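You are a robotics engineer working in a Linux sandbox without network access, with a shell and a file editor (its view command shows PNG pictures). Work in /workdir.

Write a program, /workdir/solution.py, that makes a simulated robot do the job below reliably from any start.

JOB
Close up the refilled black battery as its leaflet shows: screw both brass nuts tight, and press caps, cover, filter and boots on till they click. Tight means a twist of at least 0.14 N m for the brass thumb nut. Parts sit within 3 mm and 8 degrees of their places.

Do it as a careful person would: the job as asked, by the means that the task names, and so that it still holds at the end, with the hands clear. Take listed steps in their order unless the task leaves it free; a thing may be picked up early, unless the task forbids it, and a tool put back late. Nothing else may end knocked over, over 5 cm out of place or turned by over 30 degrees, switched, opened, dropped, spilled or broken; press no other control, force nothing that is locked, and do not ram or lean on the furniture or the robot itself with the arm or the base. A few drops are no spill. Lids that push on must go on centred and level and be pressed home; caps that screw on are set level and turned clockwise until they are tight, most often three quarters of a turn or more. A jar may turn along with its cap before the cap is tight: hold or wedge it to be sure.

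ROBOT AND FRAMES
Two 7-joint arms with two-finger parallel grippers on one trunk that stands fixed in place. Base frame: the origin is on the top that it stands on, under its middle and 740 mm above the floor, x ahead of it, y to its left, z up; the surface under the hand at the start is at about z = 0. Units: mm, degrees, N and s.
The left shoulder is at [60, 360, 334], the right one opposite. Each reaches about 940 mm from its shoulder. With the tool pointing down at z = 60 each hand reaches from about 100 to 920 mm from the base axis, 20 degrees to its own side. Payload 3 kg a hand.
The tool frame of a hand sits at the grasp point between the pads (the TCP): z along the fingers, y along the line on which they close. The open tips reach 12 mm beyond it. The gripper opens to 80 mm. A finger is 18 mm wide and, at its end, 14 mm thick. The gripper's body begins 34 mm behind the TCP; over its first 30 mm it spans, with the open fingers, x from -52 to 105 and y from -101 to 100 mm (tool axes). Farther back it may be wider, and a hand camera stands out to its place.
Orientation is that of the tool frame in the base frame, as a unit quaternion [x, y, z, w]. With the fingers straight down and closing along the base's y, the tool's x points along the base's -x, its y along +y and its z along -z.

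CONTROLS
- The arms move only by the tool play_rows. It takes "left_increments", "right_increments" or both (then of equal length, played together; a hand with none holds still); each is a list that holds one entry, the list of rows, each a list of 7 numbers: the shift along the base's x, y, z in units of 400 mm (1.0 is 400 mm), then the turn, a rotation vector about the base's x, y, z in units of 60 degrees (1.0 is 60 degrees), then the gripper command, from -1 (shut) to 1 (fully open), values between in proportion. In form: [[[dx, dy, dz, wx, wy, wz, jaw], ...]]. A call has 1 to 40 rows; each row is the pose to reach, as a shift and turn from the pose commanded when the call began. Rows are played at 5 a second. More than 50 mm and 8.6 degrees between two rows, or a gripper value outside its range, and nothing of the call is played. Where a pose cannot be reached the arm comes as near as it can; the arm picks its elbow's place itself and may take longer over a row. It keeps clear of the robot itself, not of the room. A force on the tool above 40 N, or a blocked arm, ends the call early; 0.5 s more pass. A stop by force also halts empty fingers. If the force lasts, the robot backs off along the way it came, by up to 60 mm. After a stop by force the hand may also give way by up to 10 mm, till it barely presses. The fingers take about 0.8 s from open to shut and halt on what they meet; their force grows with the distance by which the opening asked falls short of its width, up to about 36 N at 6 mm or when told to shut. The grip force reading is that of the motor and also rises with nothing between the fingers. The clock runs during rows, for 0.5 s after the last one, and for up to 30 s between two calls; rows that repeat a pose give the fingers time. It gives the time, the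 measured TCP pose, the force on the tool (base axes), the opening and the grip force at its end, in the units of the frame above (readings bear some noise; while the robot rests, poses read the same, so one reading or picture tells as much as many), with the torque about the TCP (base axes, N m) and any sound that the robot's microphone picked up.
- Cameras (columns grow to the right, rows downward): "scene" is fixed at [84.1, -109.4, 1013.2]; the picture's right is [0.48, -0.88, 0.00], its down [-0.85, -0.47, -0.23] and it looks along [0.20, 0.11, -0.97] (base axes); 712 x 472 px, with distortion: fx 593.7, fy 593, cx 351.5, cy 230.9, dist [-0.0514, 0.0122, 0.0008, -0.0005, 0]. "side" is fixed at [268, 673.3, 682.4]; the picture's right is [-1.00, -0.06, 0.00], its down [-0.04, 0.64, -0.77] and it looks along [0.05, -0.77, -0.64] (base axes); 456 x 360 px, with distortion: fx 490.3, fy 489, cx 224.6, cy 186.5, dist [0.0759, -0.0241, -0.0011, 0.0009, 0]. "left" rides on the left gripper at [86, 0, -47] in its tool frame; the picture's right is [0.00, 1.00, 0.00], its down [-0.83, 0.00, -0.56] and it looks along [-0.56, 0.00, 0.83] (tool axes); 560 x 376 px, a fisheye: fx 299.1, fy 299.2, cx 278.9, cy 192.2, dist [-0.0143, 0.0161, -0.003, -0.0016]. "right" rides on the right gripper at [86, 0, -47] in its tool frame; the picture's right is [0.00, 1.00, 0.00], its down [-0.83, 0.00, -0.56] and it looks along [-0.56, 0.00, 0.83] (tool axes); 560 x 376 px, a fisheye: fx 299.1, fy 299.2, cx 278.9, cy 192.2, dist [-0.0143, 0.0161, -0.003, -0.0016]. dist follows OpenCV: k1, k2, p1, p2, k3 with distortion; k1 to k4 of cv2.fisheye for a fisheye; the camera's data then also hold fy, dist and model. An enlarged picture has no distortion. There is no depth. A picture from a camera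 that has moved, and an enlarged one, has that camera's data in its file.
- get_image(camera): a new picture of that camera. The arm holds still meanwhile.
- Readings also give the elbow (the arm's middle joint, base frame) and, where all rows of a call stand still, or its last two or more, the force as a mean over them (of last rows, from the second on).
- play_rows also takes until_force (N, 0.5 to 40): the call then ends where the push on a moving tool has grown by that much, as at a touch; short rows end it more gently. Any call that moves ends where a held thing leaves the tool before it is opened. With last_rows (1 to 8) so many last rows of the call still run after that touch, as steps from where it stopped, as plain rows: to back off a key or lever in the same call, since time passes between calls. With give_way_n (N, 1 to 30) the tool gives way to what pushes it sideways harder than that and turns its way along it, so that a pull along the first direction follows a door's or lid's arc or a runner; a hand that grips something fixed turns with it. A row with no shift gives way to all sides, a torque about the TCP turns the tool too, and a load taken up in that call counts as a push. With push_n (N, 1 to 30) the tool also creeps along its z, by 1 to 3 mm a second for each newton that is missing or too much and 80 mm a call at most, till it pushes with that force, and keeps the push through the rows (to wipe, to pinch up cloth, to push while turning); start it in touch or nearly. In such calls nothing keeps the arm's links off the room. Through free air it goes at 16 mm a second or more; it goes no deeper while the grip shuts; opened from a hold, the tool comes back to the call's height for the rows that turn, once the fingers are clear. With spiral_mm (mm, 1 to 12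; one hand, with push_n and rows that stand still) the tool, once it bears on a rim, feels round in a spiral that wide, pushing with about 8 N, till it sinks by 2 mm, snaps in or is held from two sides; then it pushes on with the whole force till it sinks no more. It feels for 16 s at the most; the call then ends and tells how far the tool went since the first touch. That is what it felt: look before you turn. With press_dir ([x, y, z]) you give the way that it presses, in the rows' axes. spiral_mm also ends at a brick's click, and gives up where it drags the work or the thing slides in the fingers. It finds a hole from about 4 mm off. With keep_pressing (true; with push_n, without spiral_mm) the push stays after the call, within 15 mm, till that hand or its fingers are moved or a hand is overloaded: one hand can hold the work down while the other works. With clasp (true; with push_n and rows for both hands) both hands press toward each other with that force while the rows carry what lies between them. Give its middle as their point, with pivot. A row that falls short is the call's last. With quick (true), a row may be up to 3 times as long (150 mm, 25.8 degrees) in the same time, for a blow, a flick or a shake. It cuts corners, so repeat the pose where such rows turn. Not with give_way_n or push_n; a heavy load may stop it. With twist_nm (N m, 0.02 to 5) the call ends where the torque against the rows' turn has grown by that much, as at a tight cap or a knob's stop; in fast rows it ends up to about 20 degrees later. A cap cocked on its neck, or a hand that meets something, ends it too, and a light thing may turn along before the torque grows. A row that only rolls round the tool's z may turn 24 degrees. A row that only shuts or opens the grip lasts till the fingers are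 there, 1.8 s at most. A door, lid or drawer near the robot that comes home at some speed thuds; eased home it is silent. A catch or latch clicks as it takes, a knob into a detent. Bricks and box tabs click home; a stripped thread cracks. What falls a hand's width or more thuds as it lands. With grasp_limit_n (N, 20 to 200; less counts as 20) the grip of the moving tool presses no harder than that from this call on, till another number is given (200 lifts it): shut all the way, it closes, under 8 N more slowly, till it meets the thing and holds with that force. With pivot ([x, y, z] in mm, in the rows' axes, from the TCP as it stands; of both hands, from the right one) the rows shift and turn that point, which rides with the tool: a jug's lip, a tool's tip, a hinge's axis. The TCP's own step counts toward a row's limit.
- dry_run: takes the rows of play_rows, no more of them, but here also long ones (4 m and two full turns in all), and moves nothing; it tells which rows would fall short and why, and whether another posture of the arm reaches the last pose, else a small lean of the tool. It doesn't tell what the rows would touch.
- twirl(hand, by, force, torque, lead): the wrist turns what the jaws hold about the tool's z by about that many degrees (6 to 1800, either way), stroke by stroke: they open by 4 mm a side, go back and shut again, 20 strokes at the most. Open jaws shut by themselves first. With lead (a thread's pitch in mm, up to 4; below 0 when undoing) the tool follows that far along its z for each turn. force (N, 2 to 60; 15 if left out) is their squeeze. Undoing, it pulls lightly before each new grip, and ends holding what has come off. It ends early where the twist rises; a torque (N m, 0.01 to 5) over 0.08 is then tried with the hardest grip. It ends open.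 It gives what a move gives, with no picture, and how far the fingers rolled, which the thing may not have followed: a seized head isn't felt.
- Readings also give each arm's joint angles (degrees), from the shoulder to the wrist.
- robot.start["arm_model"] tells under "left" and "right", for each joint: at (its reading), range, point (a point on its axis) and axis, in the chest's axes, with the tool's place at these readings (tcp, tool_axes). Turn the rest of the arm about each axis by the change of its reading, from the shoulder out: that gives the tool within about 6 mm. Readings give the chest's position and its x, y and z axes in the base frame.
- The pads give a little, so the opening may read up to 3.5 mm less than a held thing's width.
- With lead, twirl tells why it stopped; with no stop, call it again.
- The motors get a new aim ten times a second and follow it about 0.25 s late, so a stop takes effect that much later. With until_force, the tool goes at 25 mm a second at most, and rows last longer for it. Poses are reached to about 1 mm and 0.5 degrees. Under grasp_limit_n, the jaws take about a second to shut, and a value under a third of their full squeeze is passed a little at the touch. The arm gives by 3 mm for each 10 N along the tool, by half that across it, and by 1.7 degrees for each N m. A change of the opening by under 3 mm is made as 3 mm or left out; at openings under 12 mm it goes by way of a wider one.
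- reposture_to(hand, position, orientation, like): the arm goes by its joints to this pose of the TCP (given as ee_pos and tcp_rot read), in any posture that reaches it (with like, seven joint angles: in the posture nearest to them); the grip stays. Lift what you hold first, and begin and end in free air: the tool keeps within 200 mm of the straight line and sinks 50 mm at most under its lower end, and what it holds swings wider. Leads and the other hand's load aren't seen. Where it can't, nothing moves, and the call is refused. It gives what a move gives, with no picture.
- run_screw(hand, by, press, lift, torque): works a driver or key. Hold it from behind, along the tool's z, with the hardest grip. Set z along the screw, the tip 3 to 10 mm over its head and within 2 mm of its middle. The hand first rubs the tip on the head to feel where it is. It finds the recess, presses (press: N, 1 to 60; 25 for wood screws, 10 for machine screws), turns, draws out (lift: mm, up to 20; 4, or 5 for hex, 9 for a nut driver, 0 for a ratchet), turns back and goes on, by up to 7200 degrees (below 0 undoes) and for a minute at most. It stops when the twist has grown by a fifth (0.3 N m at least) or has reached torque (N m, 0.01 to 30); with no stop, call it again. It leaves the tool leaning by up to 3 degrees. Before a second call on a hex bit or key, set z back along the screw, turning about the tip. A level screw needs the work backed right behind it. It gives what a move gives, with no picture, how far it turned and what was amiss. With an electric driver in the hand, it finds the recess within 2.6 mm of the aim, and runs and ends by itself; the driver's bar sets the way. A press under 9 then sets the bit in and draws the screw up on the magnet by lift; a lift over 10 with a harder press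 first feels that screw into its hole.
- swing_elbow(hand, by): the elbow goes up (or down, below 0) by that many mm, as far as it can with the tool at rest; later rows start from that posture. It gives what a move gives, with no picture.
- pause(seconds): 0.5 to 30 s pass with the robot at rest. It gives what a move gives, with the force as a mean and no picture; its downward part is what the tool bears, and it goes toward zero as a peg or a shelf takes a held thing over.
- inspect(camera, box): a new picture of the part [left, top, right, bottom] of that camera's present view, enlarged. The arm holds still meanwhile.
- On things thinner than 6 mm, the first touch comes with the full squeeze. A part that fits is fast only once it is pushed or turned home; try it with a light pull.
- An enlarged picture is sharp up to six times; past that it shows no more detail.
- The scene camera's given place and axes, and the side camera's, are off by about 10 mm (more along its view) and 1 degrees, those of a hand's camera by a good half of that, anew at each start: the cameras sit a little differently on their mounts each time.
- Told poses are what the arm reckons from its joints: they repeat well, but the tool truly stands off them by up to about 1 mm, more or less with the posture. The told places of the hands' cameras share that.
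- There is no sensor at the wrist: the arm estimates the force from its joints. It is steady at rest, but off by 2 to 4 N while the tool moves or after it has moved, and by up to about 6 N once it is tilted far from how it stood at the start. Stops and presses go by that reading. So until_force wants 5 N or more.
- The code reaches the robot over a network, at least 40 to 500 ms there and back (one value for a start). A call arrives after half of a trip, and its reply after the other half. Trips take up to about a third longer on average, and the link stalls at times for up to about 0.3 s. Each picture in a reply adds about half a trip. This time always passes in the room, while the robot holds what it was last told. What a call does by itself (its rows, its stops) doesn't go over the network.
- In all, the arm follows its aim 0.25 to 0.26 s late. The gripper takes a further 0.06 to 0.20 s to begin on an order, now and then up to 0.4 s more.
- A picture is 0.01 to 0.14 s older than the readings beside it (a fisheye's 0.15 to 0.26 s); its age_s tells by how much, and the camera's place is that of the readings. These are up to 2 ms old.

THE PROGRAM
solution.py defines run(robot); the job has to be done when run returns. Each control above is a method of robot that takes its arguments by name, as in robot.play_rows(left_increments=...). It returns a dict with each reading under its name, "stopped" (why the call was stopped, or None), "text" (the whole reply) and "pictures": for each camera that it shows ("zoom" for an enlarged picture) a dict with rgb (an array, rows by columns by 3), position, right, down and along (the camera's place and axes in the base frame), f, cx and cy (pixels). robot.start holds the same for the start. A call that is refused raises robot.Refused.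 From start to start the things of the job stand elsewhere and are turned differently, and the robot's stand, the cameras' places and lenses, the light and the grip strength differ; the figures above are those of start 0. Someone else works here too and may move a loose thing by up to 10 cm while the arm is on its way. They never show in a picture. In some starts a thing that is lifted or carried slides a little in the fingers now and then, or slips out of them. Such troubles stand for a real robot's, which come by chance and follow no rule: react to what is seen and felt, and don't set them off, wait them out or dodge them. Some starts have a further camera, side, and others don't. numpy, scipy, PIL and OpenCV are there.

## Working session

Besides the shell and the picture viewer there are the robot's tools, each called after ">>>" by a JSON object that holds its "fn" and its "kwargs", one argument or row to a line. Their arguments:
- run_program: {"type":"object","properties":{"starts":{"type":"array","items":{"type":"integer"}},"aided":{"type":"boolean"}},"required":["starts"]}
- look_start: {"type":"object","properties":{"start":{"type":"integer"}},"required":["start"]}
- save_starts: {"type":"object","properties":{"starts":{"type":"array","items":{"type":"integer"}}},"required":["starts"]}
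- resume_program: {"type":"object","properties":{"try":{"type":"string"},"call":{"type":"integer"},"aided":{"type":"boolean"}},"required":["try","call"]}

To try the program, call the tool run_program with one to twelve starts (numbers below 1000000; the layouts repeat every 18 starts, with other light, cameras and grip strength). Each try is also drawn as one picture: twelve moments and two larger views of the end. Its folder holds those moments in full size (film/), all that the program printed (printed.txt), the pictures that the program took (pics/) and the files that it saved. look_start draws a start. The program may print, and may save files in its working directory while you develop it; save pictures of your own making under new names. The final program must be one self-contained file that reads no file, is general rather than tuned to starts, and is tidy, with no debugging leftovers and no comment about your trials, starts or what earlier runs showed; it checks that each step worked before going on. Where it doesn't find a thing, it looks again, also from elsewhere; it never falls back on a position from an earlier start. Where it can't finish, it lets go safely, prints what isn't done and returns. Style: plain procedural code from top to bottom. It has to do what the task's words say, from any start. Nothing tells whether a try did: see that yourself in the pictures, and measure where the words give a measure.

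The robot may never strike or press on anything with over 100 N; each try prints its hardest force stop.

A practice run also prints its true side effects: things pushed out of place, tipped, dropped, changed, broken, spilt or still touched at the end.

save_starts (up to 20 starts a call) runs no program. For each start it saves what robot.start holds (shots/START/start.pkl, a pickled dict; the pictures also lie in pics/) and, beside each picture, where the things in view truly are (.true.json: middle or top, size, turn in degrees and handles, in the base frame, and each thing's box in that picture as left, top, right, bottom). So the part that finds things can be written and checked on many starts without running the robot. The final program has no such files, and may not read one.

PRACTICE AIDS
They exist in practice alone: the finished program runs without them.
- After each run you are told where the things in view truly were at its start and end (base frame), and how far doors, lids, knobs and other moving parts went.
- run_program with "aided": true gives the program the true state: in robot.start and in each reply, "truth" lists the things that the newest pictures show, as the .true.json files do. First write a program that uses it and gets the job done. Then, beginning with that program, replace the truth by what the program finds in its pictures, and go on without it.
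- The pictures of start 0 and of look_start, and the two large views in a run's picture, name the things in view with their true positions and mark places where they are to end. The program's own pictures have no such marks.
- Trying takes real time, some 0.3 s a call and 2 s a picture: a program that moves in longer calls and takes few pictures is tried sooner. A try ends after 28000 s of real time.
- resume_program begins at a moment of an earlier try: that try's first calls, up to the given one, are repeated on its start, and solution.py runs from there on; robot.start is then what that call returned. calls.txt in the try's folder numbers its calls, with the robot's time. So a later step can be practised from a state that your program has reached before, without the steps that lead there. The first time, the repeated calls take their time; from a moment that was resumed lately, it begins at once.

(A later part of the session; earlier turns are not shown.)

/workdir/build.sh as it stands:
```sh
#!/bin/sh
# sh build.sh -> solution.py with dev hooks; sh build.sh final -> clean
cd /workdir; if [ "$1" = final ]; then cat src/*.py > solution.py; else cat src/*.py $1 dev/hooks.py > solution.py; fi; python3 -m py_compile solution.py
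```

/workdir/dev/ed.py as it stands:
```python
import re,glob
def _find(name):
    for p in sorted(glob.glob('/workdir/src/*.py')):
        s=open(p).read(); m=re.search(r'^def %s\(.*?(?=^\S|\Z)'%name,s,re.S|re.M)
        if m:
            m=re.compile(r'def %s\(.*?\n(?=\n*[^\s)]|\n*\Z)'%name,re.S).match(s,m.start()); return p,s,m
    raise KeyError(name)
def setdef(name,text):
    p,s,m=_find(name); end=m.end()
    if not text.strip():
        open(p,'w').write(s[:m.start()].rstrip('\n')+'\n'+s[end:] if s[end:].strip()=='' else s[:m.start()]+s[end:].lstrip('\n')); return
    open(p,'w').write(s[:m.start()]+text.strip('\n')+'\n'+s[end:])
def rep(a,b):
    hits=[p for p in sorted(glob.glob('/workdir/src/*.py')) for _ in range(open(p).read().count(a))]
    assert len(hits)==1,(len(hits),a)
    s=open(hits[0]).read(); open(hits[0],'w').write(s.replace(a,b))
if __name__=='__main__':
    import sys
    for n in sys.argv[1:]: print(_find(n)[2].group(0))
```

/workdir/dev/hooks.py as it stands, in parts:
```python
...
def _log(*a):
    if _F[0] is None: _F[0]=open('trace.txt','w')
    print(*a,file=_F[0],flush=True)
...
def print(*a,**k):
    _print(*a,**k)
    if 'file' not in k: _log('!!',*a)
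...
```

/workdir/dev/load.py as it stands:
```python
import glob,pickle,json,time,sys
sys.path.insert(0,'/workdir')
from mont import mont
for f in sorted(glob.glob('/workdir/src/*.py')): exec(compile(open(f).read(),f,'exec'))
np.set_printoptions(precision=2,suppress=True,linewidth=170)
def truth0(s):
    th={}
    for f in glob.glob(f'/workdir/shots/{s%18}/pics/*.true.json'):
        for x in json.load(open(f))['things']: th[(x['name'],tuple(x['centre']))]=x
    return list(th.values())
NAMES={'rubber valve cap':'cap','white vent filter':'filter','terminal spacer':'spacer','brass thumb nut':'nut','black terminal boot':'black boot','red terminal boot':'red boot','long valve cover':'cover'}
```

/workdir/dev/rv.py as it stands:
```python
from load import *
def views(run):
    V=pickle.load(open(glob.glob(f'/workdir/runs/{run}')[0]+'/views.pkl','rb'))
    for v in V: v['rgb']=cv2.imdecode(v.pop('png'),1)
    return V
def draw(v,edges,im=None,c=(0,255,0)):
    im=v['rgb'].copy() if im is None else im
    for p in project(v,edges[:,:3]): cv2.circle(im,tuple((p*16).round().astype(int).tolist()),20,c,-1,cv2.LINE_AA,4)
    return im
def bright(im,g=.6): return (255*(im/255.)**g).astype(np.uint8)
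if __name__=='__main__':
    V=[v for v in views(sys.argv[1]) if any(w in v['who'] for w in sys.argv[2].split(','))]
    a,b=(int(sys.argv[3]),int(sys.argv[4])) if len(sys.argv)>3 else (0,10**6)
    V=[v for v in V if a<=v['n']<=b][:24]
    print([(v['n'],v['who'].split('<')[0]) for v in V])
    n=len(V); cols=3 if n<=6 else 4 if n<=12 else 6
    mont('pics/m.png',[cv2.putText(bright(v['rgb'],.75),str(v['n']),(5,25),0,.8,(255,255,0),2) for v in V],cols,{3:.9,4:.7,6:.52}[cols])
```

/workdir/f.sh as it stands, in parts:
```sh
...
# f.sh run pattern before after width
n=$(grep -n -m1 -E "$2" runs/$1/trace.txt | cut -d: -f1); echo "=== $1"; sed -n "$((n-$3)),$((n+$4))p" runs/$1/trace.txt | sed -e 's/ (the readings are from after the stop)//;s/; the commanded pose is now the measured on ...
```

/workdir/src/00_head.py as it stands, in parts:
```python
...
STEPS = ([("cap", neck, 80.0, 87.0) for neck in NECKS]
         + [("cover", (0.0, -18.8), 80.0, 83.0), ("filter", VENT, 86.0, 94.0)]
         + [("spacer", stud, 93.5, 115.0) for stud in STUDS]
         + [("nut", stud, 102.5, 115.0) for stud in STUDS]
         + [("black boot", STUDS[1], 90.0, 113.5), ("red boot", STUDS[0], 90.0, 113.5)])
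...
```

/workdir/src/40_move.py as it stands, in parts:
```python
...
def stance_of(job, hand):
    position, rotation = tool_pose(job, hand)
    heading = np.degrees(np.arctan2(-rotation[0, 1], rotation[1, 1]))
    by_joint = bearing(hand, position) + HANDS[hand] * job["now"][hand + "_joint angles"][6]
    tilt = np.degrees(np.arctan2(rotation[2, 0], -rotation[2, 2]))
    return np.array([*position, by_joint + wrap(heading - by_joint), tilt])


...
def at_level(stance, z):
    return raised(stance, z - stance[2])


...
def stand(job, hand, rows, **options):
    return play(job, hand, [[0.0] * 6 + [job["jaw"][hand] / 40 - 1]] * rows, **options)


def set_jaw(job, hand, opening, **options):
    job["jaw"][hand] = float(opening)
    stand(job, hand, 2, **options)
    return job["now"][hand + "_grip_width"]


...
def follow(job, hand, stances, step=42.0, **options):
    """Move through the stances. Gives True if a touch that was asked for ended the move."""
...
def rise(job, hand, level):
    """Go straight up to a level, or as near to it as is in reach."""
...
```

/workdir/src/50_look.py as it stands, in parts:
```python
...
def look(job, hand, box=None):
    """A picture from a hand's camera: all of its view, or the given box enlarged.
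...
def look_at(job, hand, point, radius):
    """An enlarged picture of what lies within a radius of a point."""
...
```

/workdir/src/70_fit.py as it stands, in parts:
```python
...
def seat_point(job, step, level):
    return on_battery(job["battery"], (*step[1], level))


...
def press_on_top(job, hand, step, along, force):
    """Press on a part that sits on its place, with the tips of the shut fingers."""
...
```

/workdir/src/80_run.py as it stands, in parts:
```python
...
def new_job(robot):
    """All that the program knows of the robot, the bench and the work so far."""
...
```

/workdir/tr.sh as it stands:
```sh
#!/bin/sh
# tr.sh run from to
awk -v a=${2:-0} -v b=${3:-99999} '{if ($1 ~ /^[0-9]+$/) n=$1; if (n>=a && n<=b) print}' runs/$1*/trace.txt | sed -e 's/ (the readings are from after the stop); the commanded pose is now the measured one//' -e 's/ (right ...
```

View /workdir/pics/m.png

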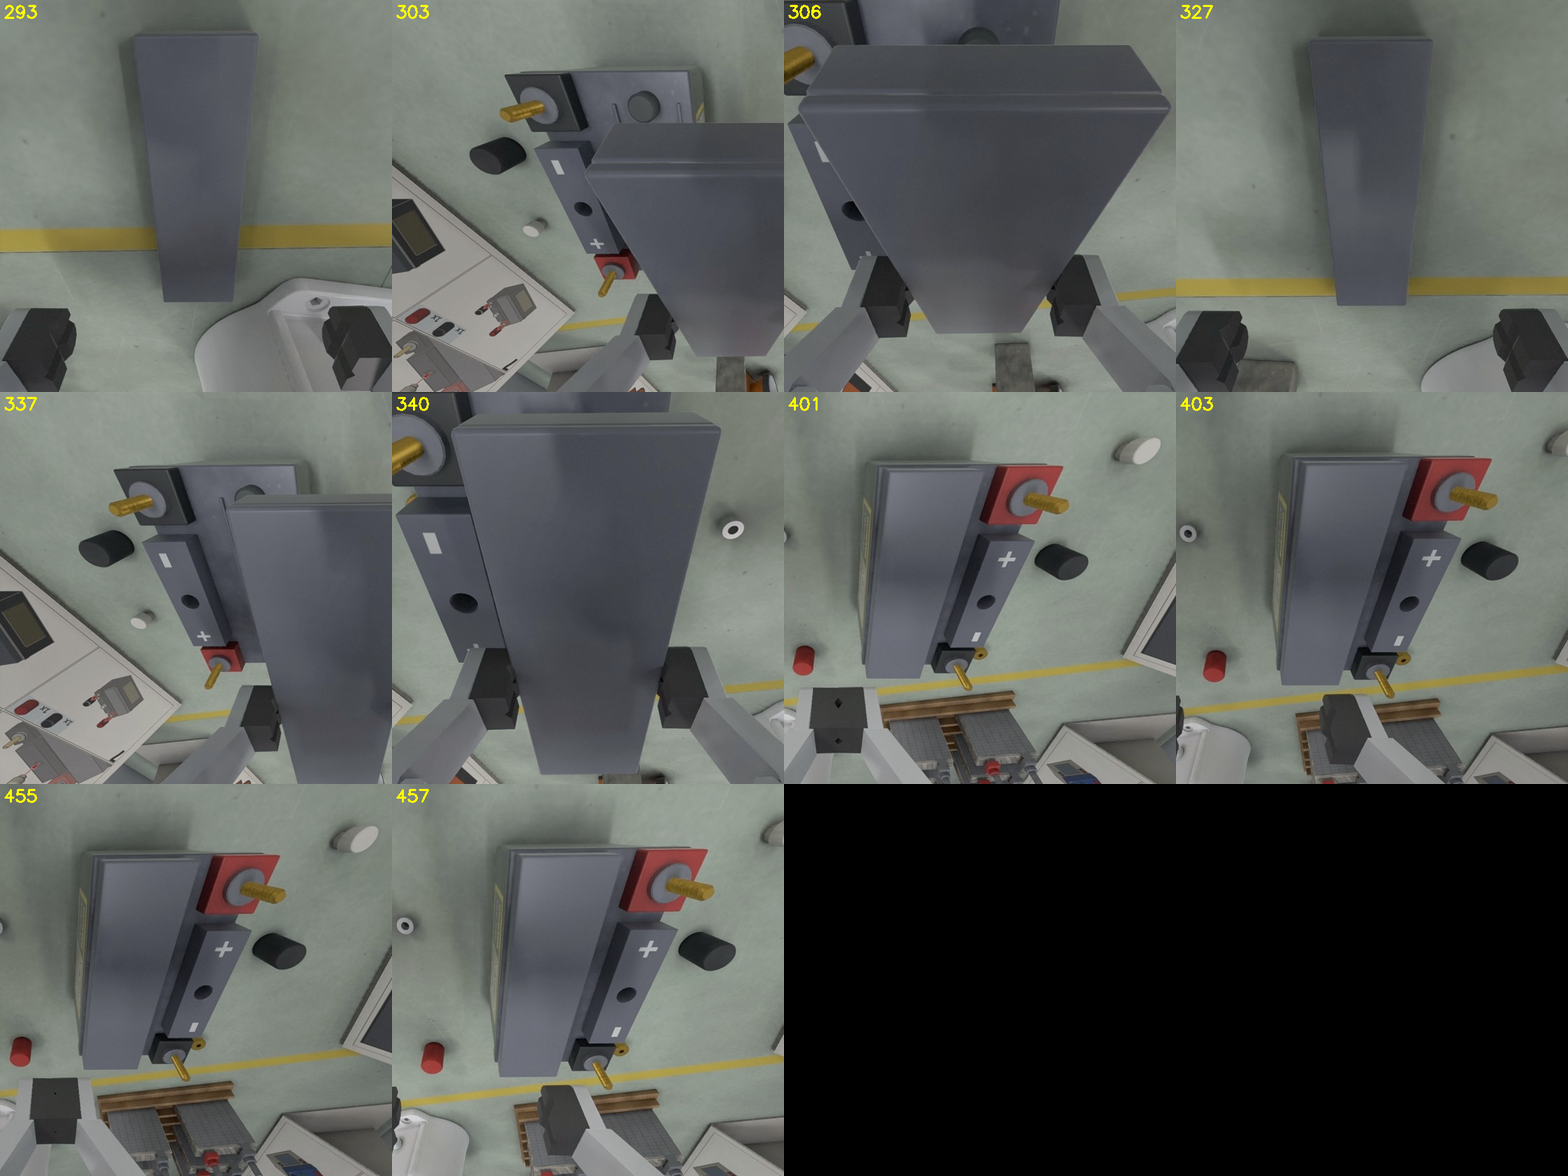

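```bash
cd /workdir && ./tr.sh 035_start76 176 197 130 | sed -e 's/ Tz [-0-9.]*//' | grep -v travel; python3 dev/rv.py 035_start76 sight_battery,measure_hold 180 285
```

```text
176 286.4 pick_up<fetch  r [345.4,173.8,15.0] F [0.7,-0.2,-0.5] w 11.8 4.4  
177 288.1 pick_up<fetch  r [345.2,174.4,54.3] F [1.2,0.5,-0.4] w 11.8 5.1  
  chose (1.6,'right',[240.0,-41.0,94.0,79.0,0.0],[18,-14,47,162,22,30,-34])
  battery [260.94 -30.06  -0.57 259.15] 0.89 234
181 294.6 bring_in<set_on  r [240.7,-38.4,153.9] F [0.9,0.9,0.1] w 11.8 5.3  
182 297.4 bring_in<set_on  r [240.2,-38.6,118.7] F [1.5,0.4,0.3] w 11.8 5.0  
   measure_hold<bring_in [0.  0.1 0.1] 0.77
   measure_hold<bring_in [0.  0.1 0.1] 0.77
   measure_hold<bring_in [0.  0.1 0.1] 0.75
184 300.0 bring_in<set_on  r [240.0,-38.4,104.0] F [1.0,1.3,1.1] w 14.1 9.1  
185 302.6 bring_in<set_on  r [239.9,-38.4,96.8] F [0.3,-0.2,1.4] w 14.1 9.0  
186 304.0 bring_in<set_on  r [240.0,-38.5,96.8] F [0.4,-0.3,1.5] w 14.1 9.4  
187 305.3 let_go<set_on  r [239.9,-38.5,96.7] F [0.6,0.1,1.4] w 22.9 0.0  
189 307.1 press_on_top  r [240.1,-38.2,126.9] F [0.9,0.9,-0.1] w 22.9 0.1  
190 308.4 press_on_top  r [240.1,-38.2,126.8] F [0.7,0.9,0.2] w 0.0 26.1  
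191 310.8 press_on_top  r [240.3,-37.8,107.7] F [0.8,-0.8,1.2] w 0.0 26.3  
192 313.3 press_on_top  r [240.2,-37.6,104.2] F [0.1,0.0,5.1] w 0.0 26.3  heard: snap | row 9: TOUCH
193 315.6 press<press_on_top  r [240.4,-37.2,104.2] F [-1.1,-1.8,7.9] w 0.0 26.6  row 7: TOUCH
195 317.2 press_on_top  r [240.7,-37.0,126.6] F [-0.4,-0.4,-1.3] w 0.0 26.3  
197 318.8   r [240.4,-37.6,149.7] F [0.4,0.3,-0.3] w 0.0 26.0  
== STEP cap True 4
[(180, 'sight_battery'), (183, 'measure_hold'), (212, 'sight_battery'), (215, 'measure_hold'), (267, 'sight_battery'), (270, 'measure_hold')]
```

View /workdir/pics/m.png

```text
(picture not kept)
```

```bash
cd /workdir && cat > dev/u5.py <<'EOF'
import glob,re,sys
import numpy as np
for f in sorted(sum((glob.glob(f'/workdir/runs/{p}*/trace.txt') for p in sys.argv[1:]),[])):
    caps=[]; cur=None; cov=''; early=''; g=0
    for l in open(f):
        m=re.match(r'(\d+) ([\d.]+) (\S*) (\S*) ([lr]) \[([^\]]*)\] F \[([^\]]*)\]',l)
        if m:
            p=np.array(eval(m[6]));F=eval(m[7])
            if m[3].startswith('press<press_on'): cur=(m[5],p[2])
            if 'snap' in l and not m[3].startswith('press<'): early='*'+m[3][:2]
            if m[3].startswith('pick_up') and p[2]<30: g=p[2]
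            if m[3].startswith('press<set_on') and len(caps)==6 and not cov.endswith('.'): cov+=f' {p[2]-g:.1f}/{F[2]:.0f}'+('s' if 'snap' in l else '')
        if l.startswith('== STEP cap True'): caps.append((f'{cur[0]}{cur[1]-100:.1f}' if cur else '-')+early); cur=None; early=''
        if l.startswith('== STEP cover'): cov+='.'
    print(f.split('/')[-2].replace('start',''),*caps,'|',cov)
EOF
python3 dev/u5.py 030 031 035
```

```text
030_54 r3.1 r3.1 r3.1 r3.0 r3.8 r4.1 | .
030_55 r3.3 r3.6 l3.4 l3.3 l3.3 l3.6 |  81.0/5 80.0/1s.
030_56 l2.9 l3.3 l3.3 l3.3 l3.1 l3.3 |  81.1/6 80.0/-2s.
030_57 l3.4 l3.2 l3.3 l3.4 r3.4 l3.4 | .
030_58 r3.6 r3.7 r3.6 r3.3 r3.5 l3.5 |  80.0/2s.
030_59 r3.5 r3.4 l3.2 l3.2 l3.5 r3.4 |  80.1/-1s.
030_60 r3.7 r3.5 r3.6 r3.3 r3.7 r3.4 |  81.3/1 80.0/2s.
030_61 r3.5 r3.7 r3.5 r3.5 r3.4 r3.4 |  79.9/-6s.
030_62 r5.8 r3.4 r3.6 r3.4 r6.0 r5.9 |  81.0/3 79.7/0s.
030_63 r3.3 r3.3 r3.0 r3.5 r3.3 r3.1 |  81.2/6 80.5/-4s.
030_64 r3.9 r3.4 r3.4 r3.6 r3.8 r3.6 |  81.5/3 81.5/1 80.4/0s.
030_65 r3.8 r3.6 r3.7 l3.1 r3.8 r3.9 |  81.5/5 80.0/1s.
031_66 r3.5 r3.4 r3.4 r3.4 l3.4 l3.5 |  79.8/-3s.
031_67 l3.6 l3.3 l3.7 l3.1 r3.0 l3.3 |  80.2/-1s.
031_68 r3.7 r3.7 r3.8 r3.6 r3.7 r3.4 |  80.6/2s.
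031_69 r3.4 r3.3 r3.2 r3.4 r3.2 r3.4 |  81.2/3 80.2/1s.
031_70 l3.5 l3.2 | 
031_71 l3.4 l3.4 l3.3 r3.7 r3.3 l3.5 |  81.0/3 79.8/0s.
031_72 r3.7 r3.7 r3.7 r3.9 r3.9 l3.1 |  80.0/-3s.
031_73 r3.5 r3.6 l3.1 l3.0 l3.3 l3.4 |  79.9/-2s.
031_74 l3.7 l3.7 l3.6 l3.5 l3.3 l3.3 |  80.7/6 80.8/0 77.6/2s.
031_75 l3.8 l3.7 l3.6 l3.8 r3.5 l3.9 | .
031_76 r2.9 r3.3 r3.4 r3.3 r3.0 | 
031_80 r5.4 r3.1 r3.4 r3.3 r5.4 r5.6 |  80.2/-2s.
035_100 r3.5 r3.4 r3.4 r3.3 l4.0 r3.5 |  80.0/1s.
035_101 r3.2 r3.3 r3.3 l3.1 l3.2 r3.5 |  79.9/-2s.
035_105 r3.2 r3.5 r3.4 r3.3 r3.4 r3.0 |  81.3/0 79.6/2s.
035_107 l3.1 l3.5 l3.1 r3.6 r3.5 r3.5 |  79.9/-1s.
035_108 r3.4 r3.5 r3.3 r3.6 r3.4 r3.4 |  81.0/0 79.6/0s.
035_110 l3.3 l3.5 l3.5 l3.4 l3.4 l3.5 |  79.9/-1s.
035_112 r3.4 r3.6 r3.7 r3.4 r3.5 l3.3 |  81.3/3 79.6/2s.
035_113 r3.7 r3.7 r3.8 l3.4 l3.6 l3.6 |  81.3/2 80.3/-2s.
035_116 r5.2 r2.9 r2.9 r3.2 r5.6 r5.5 |  81.2/5 79.9/1s.
035_70 l3.7 l3.3 l3.6 r3.5 r3.3 r3.6 | .
035_76 r3.0 r3.1 r3.3 r4.2*pr r3.1 l3.1 |  80.8/1s.
035_80 r5.6 r3.1 r3.5 r3.3 r5.7 r5.6 |  79.9/1s.
```

```bash
cd /workdir && cat > dev/x10.py <<'EOF'


def run(robot):
    import pickle
    job = new_job(robot)
    old = pickle.load(open('/workdir/runs/035_start76/job.pkl', 'rb'))
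    for k in ('mount', 'battery', 'unseen', 'paper', 'fixed', 'explained', 'middle'):
        job[k] = old[k]
    hand = 'right'
    job['out'] = {hand}
    job['jaw'][hand] = 0.0
    job['battery'] = np.array([260.94, -30.06, -0.57, 259.15])
    job['set on'] = {'release': 0}
    def tell():
        rise(job, hand, 150)
        set_jaw(job, hand, 60)
        look_at(job, hand, seat_point(job, STEPS[3], 86), 30)
        look(job, hand)
        _log([t for t in robot.truth if 'cap' in t['name'] and t['centre'][2] > 50 and t['centre'][1]<-5])
    tell()
    press_on_top(job, hand, STEPS[3], 0, 30)
    tell()
    set_jaw(job, hand, 0)
    here = stance_of(job, hand)
    follow(job, hand, [at_level(here, 107)], 4)
    follow(job, hand, [at_level(here, 96.5)], 0.7)
    stand(job, hand, 8)
    follow(job, hand, [at_level(here, 110)], 2)
    follow(job, hand, [at_level(here, 102)], 0.4, until_force=6)
    tell()
    for along in (-4, 4):
        press_on_top(job, hand, STEPS[3], along, 30)
    tell()
EOF
sh build.sh dev/x10.py
```

```text
(no output)
```

>>> {"fn": "resume_program", "kwargs": {
  "try": "035_start76",
  "call": 197,
  "aided": true
}}

```text
start 76: the program ran to its end; ended at 349 s after 21 calls; force stops 1, the hardest at 42 N; side effects: sb cap3 is still touched; picture: runs/036_start76/film.png
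truly, at the start (base frame, mm): refilled battery middle [261.0, -30.0, 58.0], turned -101.0 degrees; terminal spacer middle [358.0, 87.0, 5.0], turned 176.0 degrees; terminal spacer middle [149.0, 8.0, 5.0], turned 50.0 degrees; rubber valve cap middle [398.0, 0.0, 6.0], turned 83.0 degrees; rubber valve cap middle [352.0, 181.0, 6.0], turned -33.0 degrees; rubber valve cap middle [398.0, 55.0, 6.0], turned 76.0 degrees; rubber valve cap middle [254.0, 138.0, 6.0], turned 163.0 degrees; rubber valve cap middle [210.0, 184.0, 6.0], turned -179.0 degrees; rubber valve cap middle [241.0, 261.0, 6.0], turned 127.0 degrees; long valve cover middle [126.0, 198.0, 7.0], turned 89.0 degrees; white vent filter middle [432.0, 18.0, 9.0], turned 64.0 degrees; brass thumb nut middle [348.0, -47.0, 6.0], turned -102.0 degrees; brass thumb nut middle [352.0, -185.0, 6.0], turned 35.0 degrees; red terminal boot middle [130.0, -148.0, 15.0], turned 163.0 degrees; black terminal boot middle [403.0, -64.0, 15.0], turned 16.0 degrees; leaflet middle [611.0, -10.0, 133.0], turned -83.0 degrees
truly, at the end (base frame, mm): refilled battery middle [261.0, -30.0, 58.0], turned -101.0 degrees; terminal spacer middle [358.0, 87.0, 5.0], turned 176.0 degrees; terminal spacer middle [149.0, 8.0, 5.0], turned 50.0 degrees; rubber valve cap middle [398.0, 0.0, 6.0], turned 83.0 degrees; rubber valve cap middle [249.0, 8.0, 86.0], turned -62.0 degrees; rubber valve cap middle [245.0, -15.0, 86.0], turned 5.0 degrees; rubber valve cap middle [241.0, -38.0, 87.0], turned 134.0 degrees; rubber valve cap middle [254.0, 31.0, 86.0], turned 131.0 degrees; rubber valve cap middle [241.0, 261.0, 6.0], turned 127.0 degrees; long valve cover middle [126.0, 198.0, 7.0], turned 89.0 degrees; white vent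 filter middle [432.0, 18.0, 9.0], turned 64.0 degrees; brass thumb nut middle [348.0, -47.0, 6.0], turned -102.0 degrees; brass thumb nut middle [352.0, -185.0, 6.0], turned 35.0 degrees; red terminal boot middle [130.0, -148.0, 15.0], turned 163.0 degrees; black terminal boot middle [403.0, -64.0, 15.0], turned 16.0 degrees; plate pack middle [265.0, -316.0, 60.0], turned -90.0 degrees
CRASH Setback('stopped in row 15 (right hand): the force on the tool passed its limit at 42 N (the readings are from after the stop); the commanded pose is
```

```bash
cd /workdir && ./tr.sh $(ls runs | tail -1) 0 200 420 | sed -e 's/ Tz [-0-9.]*//;s/.name.: .rubber valve cap.,//g;s/,.box.: [^}]*//g' | grep -v -e " tell " | awk '!/ press_on_top  /||/TOUCH/'
```

```text
[{'centre': [245.0,-15.0,86.0],'size': [14.0,14.0,11.0],'yaw': 5.0,'tilt': 0,'foot_top_z': [80.0,91.0]},{'centre': [241.0,-38.0,87.0],'size': [14.0,14.0,11.0],'yaw': 134.0,'tilt': 0,'foot_top_z': [81.0,92.0]}]
10 331.7 press_on_top  r [240.2,-37.5,104.2] F [-0.7,1.3,3.5] w 0.0 26.7  row 9: TOUCH
11 333.9 press<press_on_top  r [240.3,-37.1,104.3] F [-0.2,0.0,2.4] w 0.0 25.9  row 7: TOUCH
[{'centre': [245.0,-15.0,86.0],'size': [14.0,14.0,11.0],'yaw': 5.0,'tilt': 0,'foot_top_z': [80.0,91.0]},{'centre': [241.0,-38.0,87.0],'size': [14.0,14.0,11.0],'yaw': 134.0,'tilt': 0,'foot_top_z': [81.0,92.0]}]
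19 341.5   r [241.2,-36.5,149.6] F [0.3,0.6,-1.2] w 0.0 25.7  
20 344.8   r [241.2,-36.7,107.1] F [0.1,2.2,1.9] w 0.0 26.2  
21 348.5   r [242.5,-35.6,104.3] F [0.2,0.5,3.7] w 0.4 1.7  row 15: the force on the tool passed its limit at 42 N
Traceback (most recent call last):
  File "solution.py",line 2012,in run
    try: _run(_R(robot))
         ~~~~^^^^^^^^^^^
  File "solution.py",line 1945,in run
    follow(job,hand,[at_level(here,96.5)],0.7)
    ~~~~~~^^^^^^^^^^^^^^^^^^^^^^^^^^^^^^^^^^^^^^^^
  File "solution.py",line 859,in follow
    raise Setback(stopped)
<run_path>.Setback: row 15: the force on the tool passed its limit at 42 N

!! CRASH Setback('row 15: the force on the tool passed its limit at 42 N (the readings are from after the stop); the commanded pose is 
cpu 0.981020164
```

```bash
cd /workdir && S='s/ Tz [-0-9.]*//;s/, /,/g;s/ (the readings are from after the stop); the commanded pose is now the measured one//;s/ (right hand)//;s/ (left hand)//;s/stopped in //;s/the force on the tool passed its limit/LIMIT/'; for r in 70 112; do grep -m1 -B3 -A2 "passed its limit" runs/035_start$r/trace.txt | sed -e "$S" | cut -c1-140; echo; done; grep -B4 "cap slipped" runs/035_start100/trace.txt | sed -e "$S" | cut -c1-150; grep -B12 -A3 "not tight" runs/035_start100/trace.txt | sed -e 's/, /,/g' | cut -c1-150
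```

```text
285 415.3 lower<slide_cover  l [440.0,38.2,39.7] F [0.4,-0.5,-0.6] w 40.0 0.0  
286 416.8 lower<slide_cover  l [439.8,38.5,30.7] F [0.3,0.0,-0.3] w 40.0 0.0  
287 420.0 slide_cover<fetch  l [439.8,38.4,27.2] F [-0.1,-0.5,0.2] w 40.0 0.1  row 13: TOUCH
288 423.4 slide_cover<fetch  l [401.7,58.1,27.3] F [-0.3,0.3,0.1] w 40.0 0.0  row 14: LIMIT at 40 N
!! cover: row 14: LIMIT at 40 N
290 425.2 recover  l [401.5,57.9,170.1] F [0.6,-0.7,-1.4] w 40.0 0.0  

173 260.4 press_on_top  r [240.5,-37.0,127.0] F [-0.8,-0.2,-0.8] w 0.0 23.7  
174 262.7 press_on_top  r [240.9,-38.0,108.4] F [-1.9,0.5,2.0] w 0.0 23.6  
175 265.4 press_on_top  r [241.2,-37.9,104.6] F [-2.3,-1.0,4.3] w 0.0 23.1  row 10: TOUCH
176 267.0 press<press_on_top  r [241.2,-37.1,103.4] F [-1.0,-0.7,-0.1] w 0.0 0.1  heard: snap | row 5: LIMIT at 50 N
178 268.5 press_on_top  r [241.2,-36.0,127.1] F [-0.7,0.2,-0.7] w 0.0 0.1  
180 270.0   r [241.6,-35.4,149.8] F [-1.3,0.0,-0.3] w 0.0 0.0  

  sight cap [249.9 178.9] 0.95
247 352.6 pick_up<fetch  r [250.2,178.9,14.6] F [0.8,0.0,1.4] w 13.0 1.9  
248 354.2 pick_up<fetch  r [250.1,179.1,54.5] F [1.1,1.2,0.1] w 11.9 0.0  
249 355.3 grips_something<check_hold  r [250.1,179.1,54.4] F [1.2,0.9,0.0] w 11.9 0.1  
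!! cap: the cap slipped out of the fingers
--
  sight cap [296.2 163.3] 0.91
319 498.4 pick_up<fetch  l [295.8,163.8,14.1] F [-0.7,0.9,-0.7] w 13.0 1.0  
320 500.0 pick_up<fetch  l [296.1,163.5,54.2] F [0.9,0.9,-2.4] w 12.7 0.1  
321 501.1 grips_something<check_hold  l [296.2,163.6,54.2] F [0.9,1.0,-2.4] w 12.7 0.1  
!! cap: the cap slipped out of the fingers
--
337 532.1 pick_up<move_part  l [292.4,162.8,16.2] F [-2.2,-0.2,-1.9] w 12.7 1.7  
338 533.7 pick_up<move_part  l [292.5,163.2,56.0] F [-1.3,-0.2,-2.6] w 12.7 2.0  
340 537.7 travel<put_down  l [290.4,179.3,50.0] F [0.4,1.3,0.7] w 12.2 0.0  
341 538.9 grips_something<check_hold  l [290.4,179.2,50.1] F [0.4,1.2,0.6] w 12.2 0.1  
!! cap: the cap slipped out of the fingers
--
  sight cap [ 160. -182.] 0.86
453 736.1 pick_up<fetch  l [160.3,-181.9,14.5] F [-0.9,1.1,-0.1] w 13.0 1.4  
454 737.7 pick_up<fetch  l [160.2,-182.0,54.8] F [-2.5,0.2,-2.3] w 12.4 0.1  
455 738.9 grips_something<check_hold  l [160.1,-182.0,54.7] F [-2.6,0.2,-2.4] w 12.4 0.1  
!! cap: the cap slipped out of the fingers
813 1358.2 roll<stroke  l [305.9,43.9,118.0] F [-0.3,0.2,-0.9] Tz 0.13 w 27.0 0.1  
814 1359.4 stroke<screw_tight  l [306.1,44.0,118.0] F [0.6,0.5,0.3] Tz 0.16 w 16.7 31.3  
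815 1364.8 roll<stroke  l [306.0,43.8,117.9] F [-1.5,2.1,-1.6] Tz 0.23 w 17.0 30.8 {'twist_nm': 0.28} 
816 1366.0 stroke<screw_tight  l [306.1,43.8,117.9] F [-0.8,1.6,-2.2] Tz 0.08 w 27.0 0.0  
817 1367.3 roll<stroke  l [306.5,44.1,118.4] F [-0.9,-0.5,-2.4] Tz 0.11 w 27.0 0.1  
818 1368.5 stroke<screw_tight  l [306.3,43.2,118.4] F [0.6,-3.6,-1.6] Tz 0.18 w 16.7 30.9  
819 1374.7 roll<stroke  l [305.8,43.5,118.3] F [-3.2,1.5,-1.1] Tz 0.19 w 17.0 31.1 {'twist_nm': 0.28} 
820 1375.8 stroke<screw_tight  l [305.9,43.5,118.3] F [-3.5,1.9,-1.1] Tz 0.07 w 27.0 0.1  
821 1377.2 roll<stroke  l [306.3,43.6,118.1] F [-1.0,1.0,-1.9] Tz 0.21 w 27.0 0.0  
822 1378.4 stroke<screw_tight  l [306.3,43.6,118.1] F [-1.4,1.8,0.1] Tz 0.2 w 16.7 30.9  
823 1383.8 roll<stroke  l [306.0,43.6,118.0] F [-0.5,0.9,-2.0] Tz 0.12 w 17.0 31.0 {'twist_nm': 0.28} 
824 1385.0 stroke<screw_tight  l [306.0,43.5,118.0] F [-0.7,0.8,-1.6] Tz -0.01 w 27.0 0.1  
!! nut: the nut is not tight
826 1386.5 recover  l [306.3,43.2,169.7] F [-0.8,0.5,-2.5] Tz 0.16 w 27.0 0.1  
828 1392.8 travel<go_over_seat  l [306.6,42.9,166.4] F [-1.1,0.9,-0.4] Tz 0.09 w 27.0 0.0  
  chose (2.8,'left',[306.0,43.0,119.0,27.0,0.0],[-83,10,133,155,-15,32,90])
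```

```bash
cd /workdir && python3 dev/ed.py screw_tight stroke roll let_go; sed -n 1,13p src/60_pick.py
```

```text
def screw_tight(job, hand, step, turns):
    """Run the nut down with a light grip, then turn on with the hardest till the fingers slip, and try the twist."""
    centre = np.r_[seat_point(job, step, step[2] + 3.0 + TIP), stance_of(job, hand)[3], 0]
    follow(job, hand, [at_level(centre, stance_of(job, hand)[2]), centre], 2.0, until_force=9)
    back, forth = free_turn(job, hand, centre, 1), free_turn(job, hand, centre, -1)
    angle = min(back - forth, 240)
    if angle < 40:
        raise Setback("the hand has no room to turn the nut")
    start = centre + [0, 0, 0, np.clip(angle / 2, angle + forth, back), 0]
    for _ in range(int(np.ceil(turns * 360 / angle))):
        stroke(job, hand, start, angle, 20)
    start = centre + [0, 0, 0, np.clip(20, 40 + forth, back), 0]
    for _ in range(3):
        stroke(job, hand, start, 30, 200)
    if not any(stroke(job, hand, start, 40, 200, twist_nm=NUT_TWIST) for _ in range(5)):
        raise Setback("the nut is not tight")

def stroke(job, hand, start, angle, squeeze, **options):
    """Grip the nut, turn it clockwise and let go."""
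    roll(job, hand, start[3] - stance_of(job, hand)[3], job["aim"][hand][2] - start[2], 22)
    if np.linalg.norm(stance_of(job, hand) - start) > 1.2:
        follow(job, hand, [start])
    gripped = set_jaw(job, hand, 0, grasp_limit_n=squeeze) > 15
    stopped = gripped and roll(job, hand, -angle, angle / 240, angle / 14, **options)
    set_jaw(job, hand, open_width("nut"), grasp_limit_n=200)
    if not gripped:
        raise Setback("the fingers did not close on the nut")
    return stopped

def roll(job, hand, angle, sink, step, **options):
    """Turn the hand about its upright axis, and lower it meanwhile. Gives True if the twist asked for stopped it."""
    count = int(np.ceil(abs(angle) / step)) + 1
    rows = [[0, 0, -sink * share / 400, 0, 0, angle * share / 60, job["jaw"][hand] / 40 - 1]
            for share in np.minimum(np.arange(1, count + 2) / count, 1).tolist()]
    stopped = play(job, hand, rows, **options)["stopped"]
    if stopped and "limit" in stopped:
        raise Setback(stopped)
    return bool(stopped and options)

def let_go(job, opening=None):
    held, job["held"] = job["held"], None
    set_jaw(job, held["hand"], opening or open_width(held["kind"]), grasp_limit_n=200)



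# ---------------------------------------------------------------- picking up and putting down

# How far above a part's foot the finger tips take it.
TIP_LEVEL = {"cap": 2.8, "filter": 10.0, "spacer": 2.0, "nut": 2.5, "black boot": 14.0, "red boot": 14.0, "cover": 6.0}
SOFT_GRIP = {"cap": 12.3, "black boot": 22.0, "red boot": 22.0}  # openings that leave rubber parts round
TILTS = (0, 10, -10, 20, -18, -26, 30, 40, 48, 54)
ASIDES = (0, -0.5, 0.5, -1, 1)  # as shares of what the jaws can span
SHIFT = 45.0  # how far the battery may be pushed
TIPPING = (-26, 50)  # a fallen part is taken at the first tilt and let go at the second
```

```bash
cd /workdir && grep -h "passed its limit" runs/0{2[4-9],3[015]}*/trace.txt | grep -v '^!!' | sed -E 's/^[0-9]+ [0-9.]+ ([^ ]*) .*limit at ([0-9]+) N.*/\1 \2/' | sort | awk '{a[$1]=a[$1]" "$2} END{for(k in a) print k,a[k]}'; cat > dev/u6.py <<'EOF'
import glob,re,sys,collections
import numpy as np
R=[]
for f in sorted(sum((glob.glob(f'/workdir/runs/{p}*/trace.txt') for p in sys.argv[1:]),[])):
    kind=None; cur=None
    for l in open(f):
        if l.startswith('  sight '): kind=l[8:l.index('[')-1]
        m=re.match(r'(\d+) ([\d.]+) (\S*) (\S*) ([lr]) \[([^\]]*)\] F \[([^\]]*)\] Tz \S+ w (\S+) (\S+)',l)
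        if m and m[3].startswith('pick_up') and eval(m[6])[2]<32 and cur is None and float(m[8])<26:
            cur=[f.split('/')[-2],kind,m[5],float(m[8]),float(m[9]),0,'left the tool' in l]; R.append(cur)
        if cur and 'slipped out' in l: cur[5]=1; cur=None
        if (m and m[3].startswith('let_go')) or l.startswith('!!'): cur=None
for kind in('cap','boot'):
    A=[r for r in R if r[1] and kind in r[1]]
    for lo,hi in((0,1.5),(1.5,2.2),(2.2,3.2),(3.2,4.2),(4.2,6),(6,10),(10,99)):
        B=[r for r in A if lo<=r[4]<hi]
        if B: print(kind,lo,hi,len(B),'slips',sum(r[5] for r in B),'w',np.percentile([r[3] for r in B],[0,50,100]))
for run in('035_start100','035_start76','035_start107'): print([(r[2],r[3],r[4],r[5]) for r in R if r[0]==run and r[1]=='cap'])
EOF
python3 dev/u6.py 028 030 031 035; grep -A40 "not tight" runs/035_start100/trace.txt | grep -e seen_ab -e twist | sed -e 's/, /,/g' | cut -c1-130
```

```text
move_part<fetch  102
bring_in<set_on  40 40
press<set_on  40 72
press<press_on_top  40 40 44 50 61
slide_cover<fetch  40 40
take_posture<park  154 68
cap 0 1.5 9 slips 3 w [11.9 12.3 13.3]
cap 1.5 2.2 30 slips 3 w [12.5 12.9 13. ]
cap 2.2 3.2 261 slips 3 w [11.7 12.8 13. ]
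cap 3.2 4.2 39 slips 3 w [11.7 12.8 13. ]
cap 4.2 6 82 slips 0 w [ 9.6 11.9 12.5]
cap 6 10 1 slips 0 w [11. 11. 11.]
cap 10 99 3 slips 1 w [5.9 6.3 8.9]
boot 0 1.5 4 slips 1 w [21.4  22.05 22.2 ]
boot 1.5 2.2 5 slips 1 w [20.3 22.3 22.9]
boot 2.2 3.2 53 slips 1 w [21.2 22.6 23.1]
boot 3.2 4.2 31 slips 1 w [18.7 22.4 22.9]
boot 4.2 6 9 slips 0 w [20.8 21.5 22. ]
boot 6 10 2 slips 0 w [20.4  20.75 21.1 ]
boot 10 99 7 slips 3 w [17.6 17.8 18.5]
[('r', 11.9, 4.9, 0), ('r', 12.7, 3.0, 0), ('r', 12.7, 2.6, 0), ('r', 11.9, 4.2, 0), ('r', 12.7, 2.5, 0), ('r', 13.0, 1.9, 1), ('r', 12.7, 2.3, 0), ('l', 13.0, 2.1, 0), ('l', 13.0, 1.0, 1), ('l', 12.7, 1.7, 1), ('l', 12.7, 2.1, 0), ('l', 13.0, 2.3, 0), ('l', 12.7, 2.6, 0), ('l', 13.0, 1.4, 1), ('l', 12.7, 2.4, 0), ('l', 13.0, 2.0, 0), ('r', 13.0, 1.7, 0)]
[('r', 12.9, 2.7, 0), ('r', 12.9, 2.3, 0), ('r', 12.9, 3.2, 0), ('r', 11.8, 4.4, 0), ('r', 12.9, 3.2, 0), ('l', 12.2, 0.0, 1), ('l', 12.6, 2.7, 0)]
[('l', 11.8, 5.3, 0), ('l', 12.8, 3.2, 0), ('r', 12.8, 2.7, 0), ('l', 12.8, 2.4, 0), ('r', 13.0, 2.4, 0), ('r', 12.8, 2.8, 0), ('l', 12.8, 2.6, 0), ('r', 13.0, 3.2, 1), ('r', 6.3, 33.0, 0), ('r', 12.6, 2.6, 0), ('r', 12.2, 4.4, 0)]
   seen_above_home [ 0.  -0.   0.4] 0.88
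861 1461.8 roll<stroke  l [306.5,43.7,117.1] F [0.4,0.6,-0.7] Tz 0.23 w 17.0 31.5 {'twist_nm': 0.28} 
865 1466.6 roll<stroke  l [306.4,43.7,117.7] F [-2.4,0.6,0.4] Tz 0.01 w 17.0 31.2 {'twist_nm': 0.28} stopped in row 3 (left hand):
868 1469.2 seen_above_home  l [306.2,44.1,158.2] F [-2.4,0.0,-1.2] Tz 0.09 w 26.7 0.1  
```

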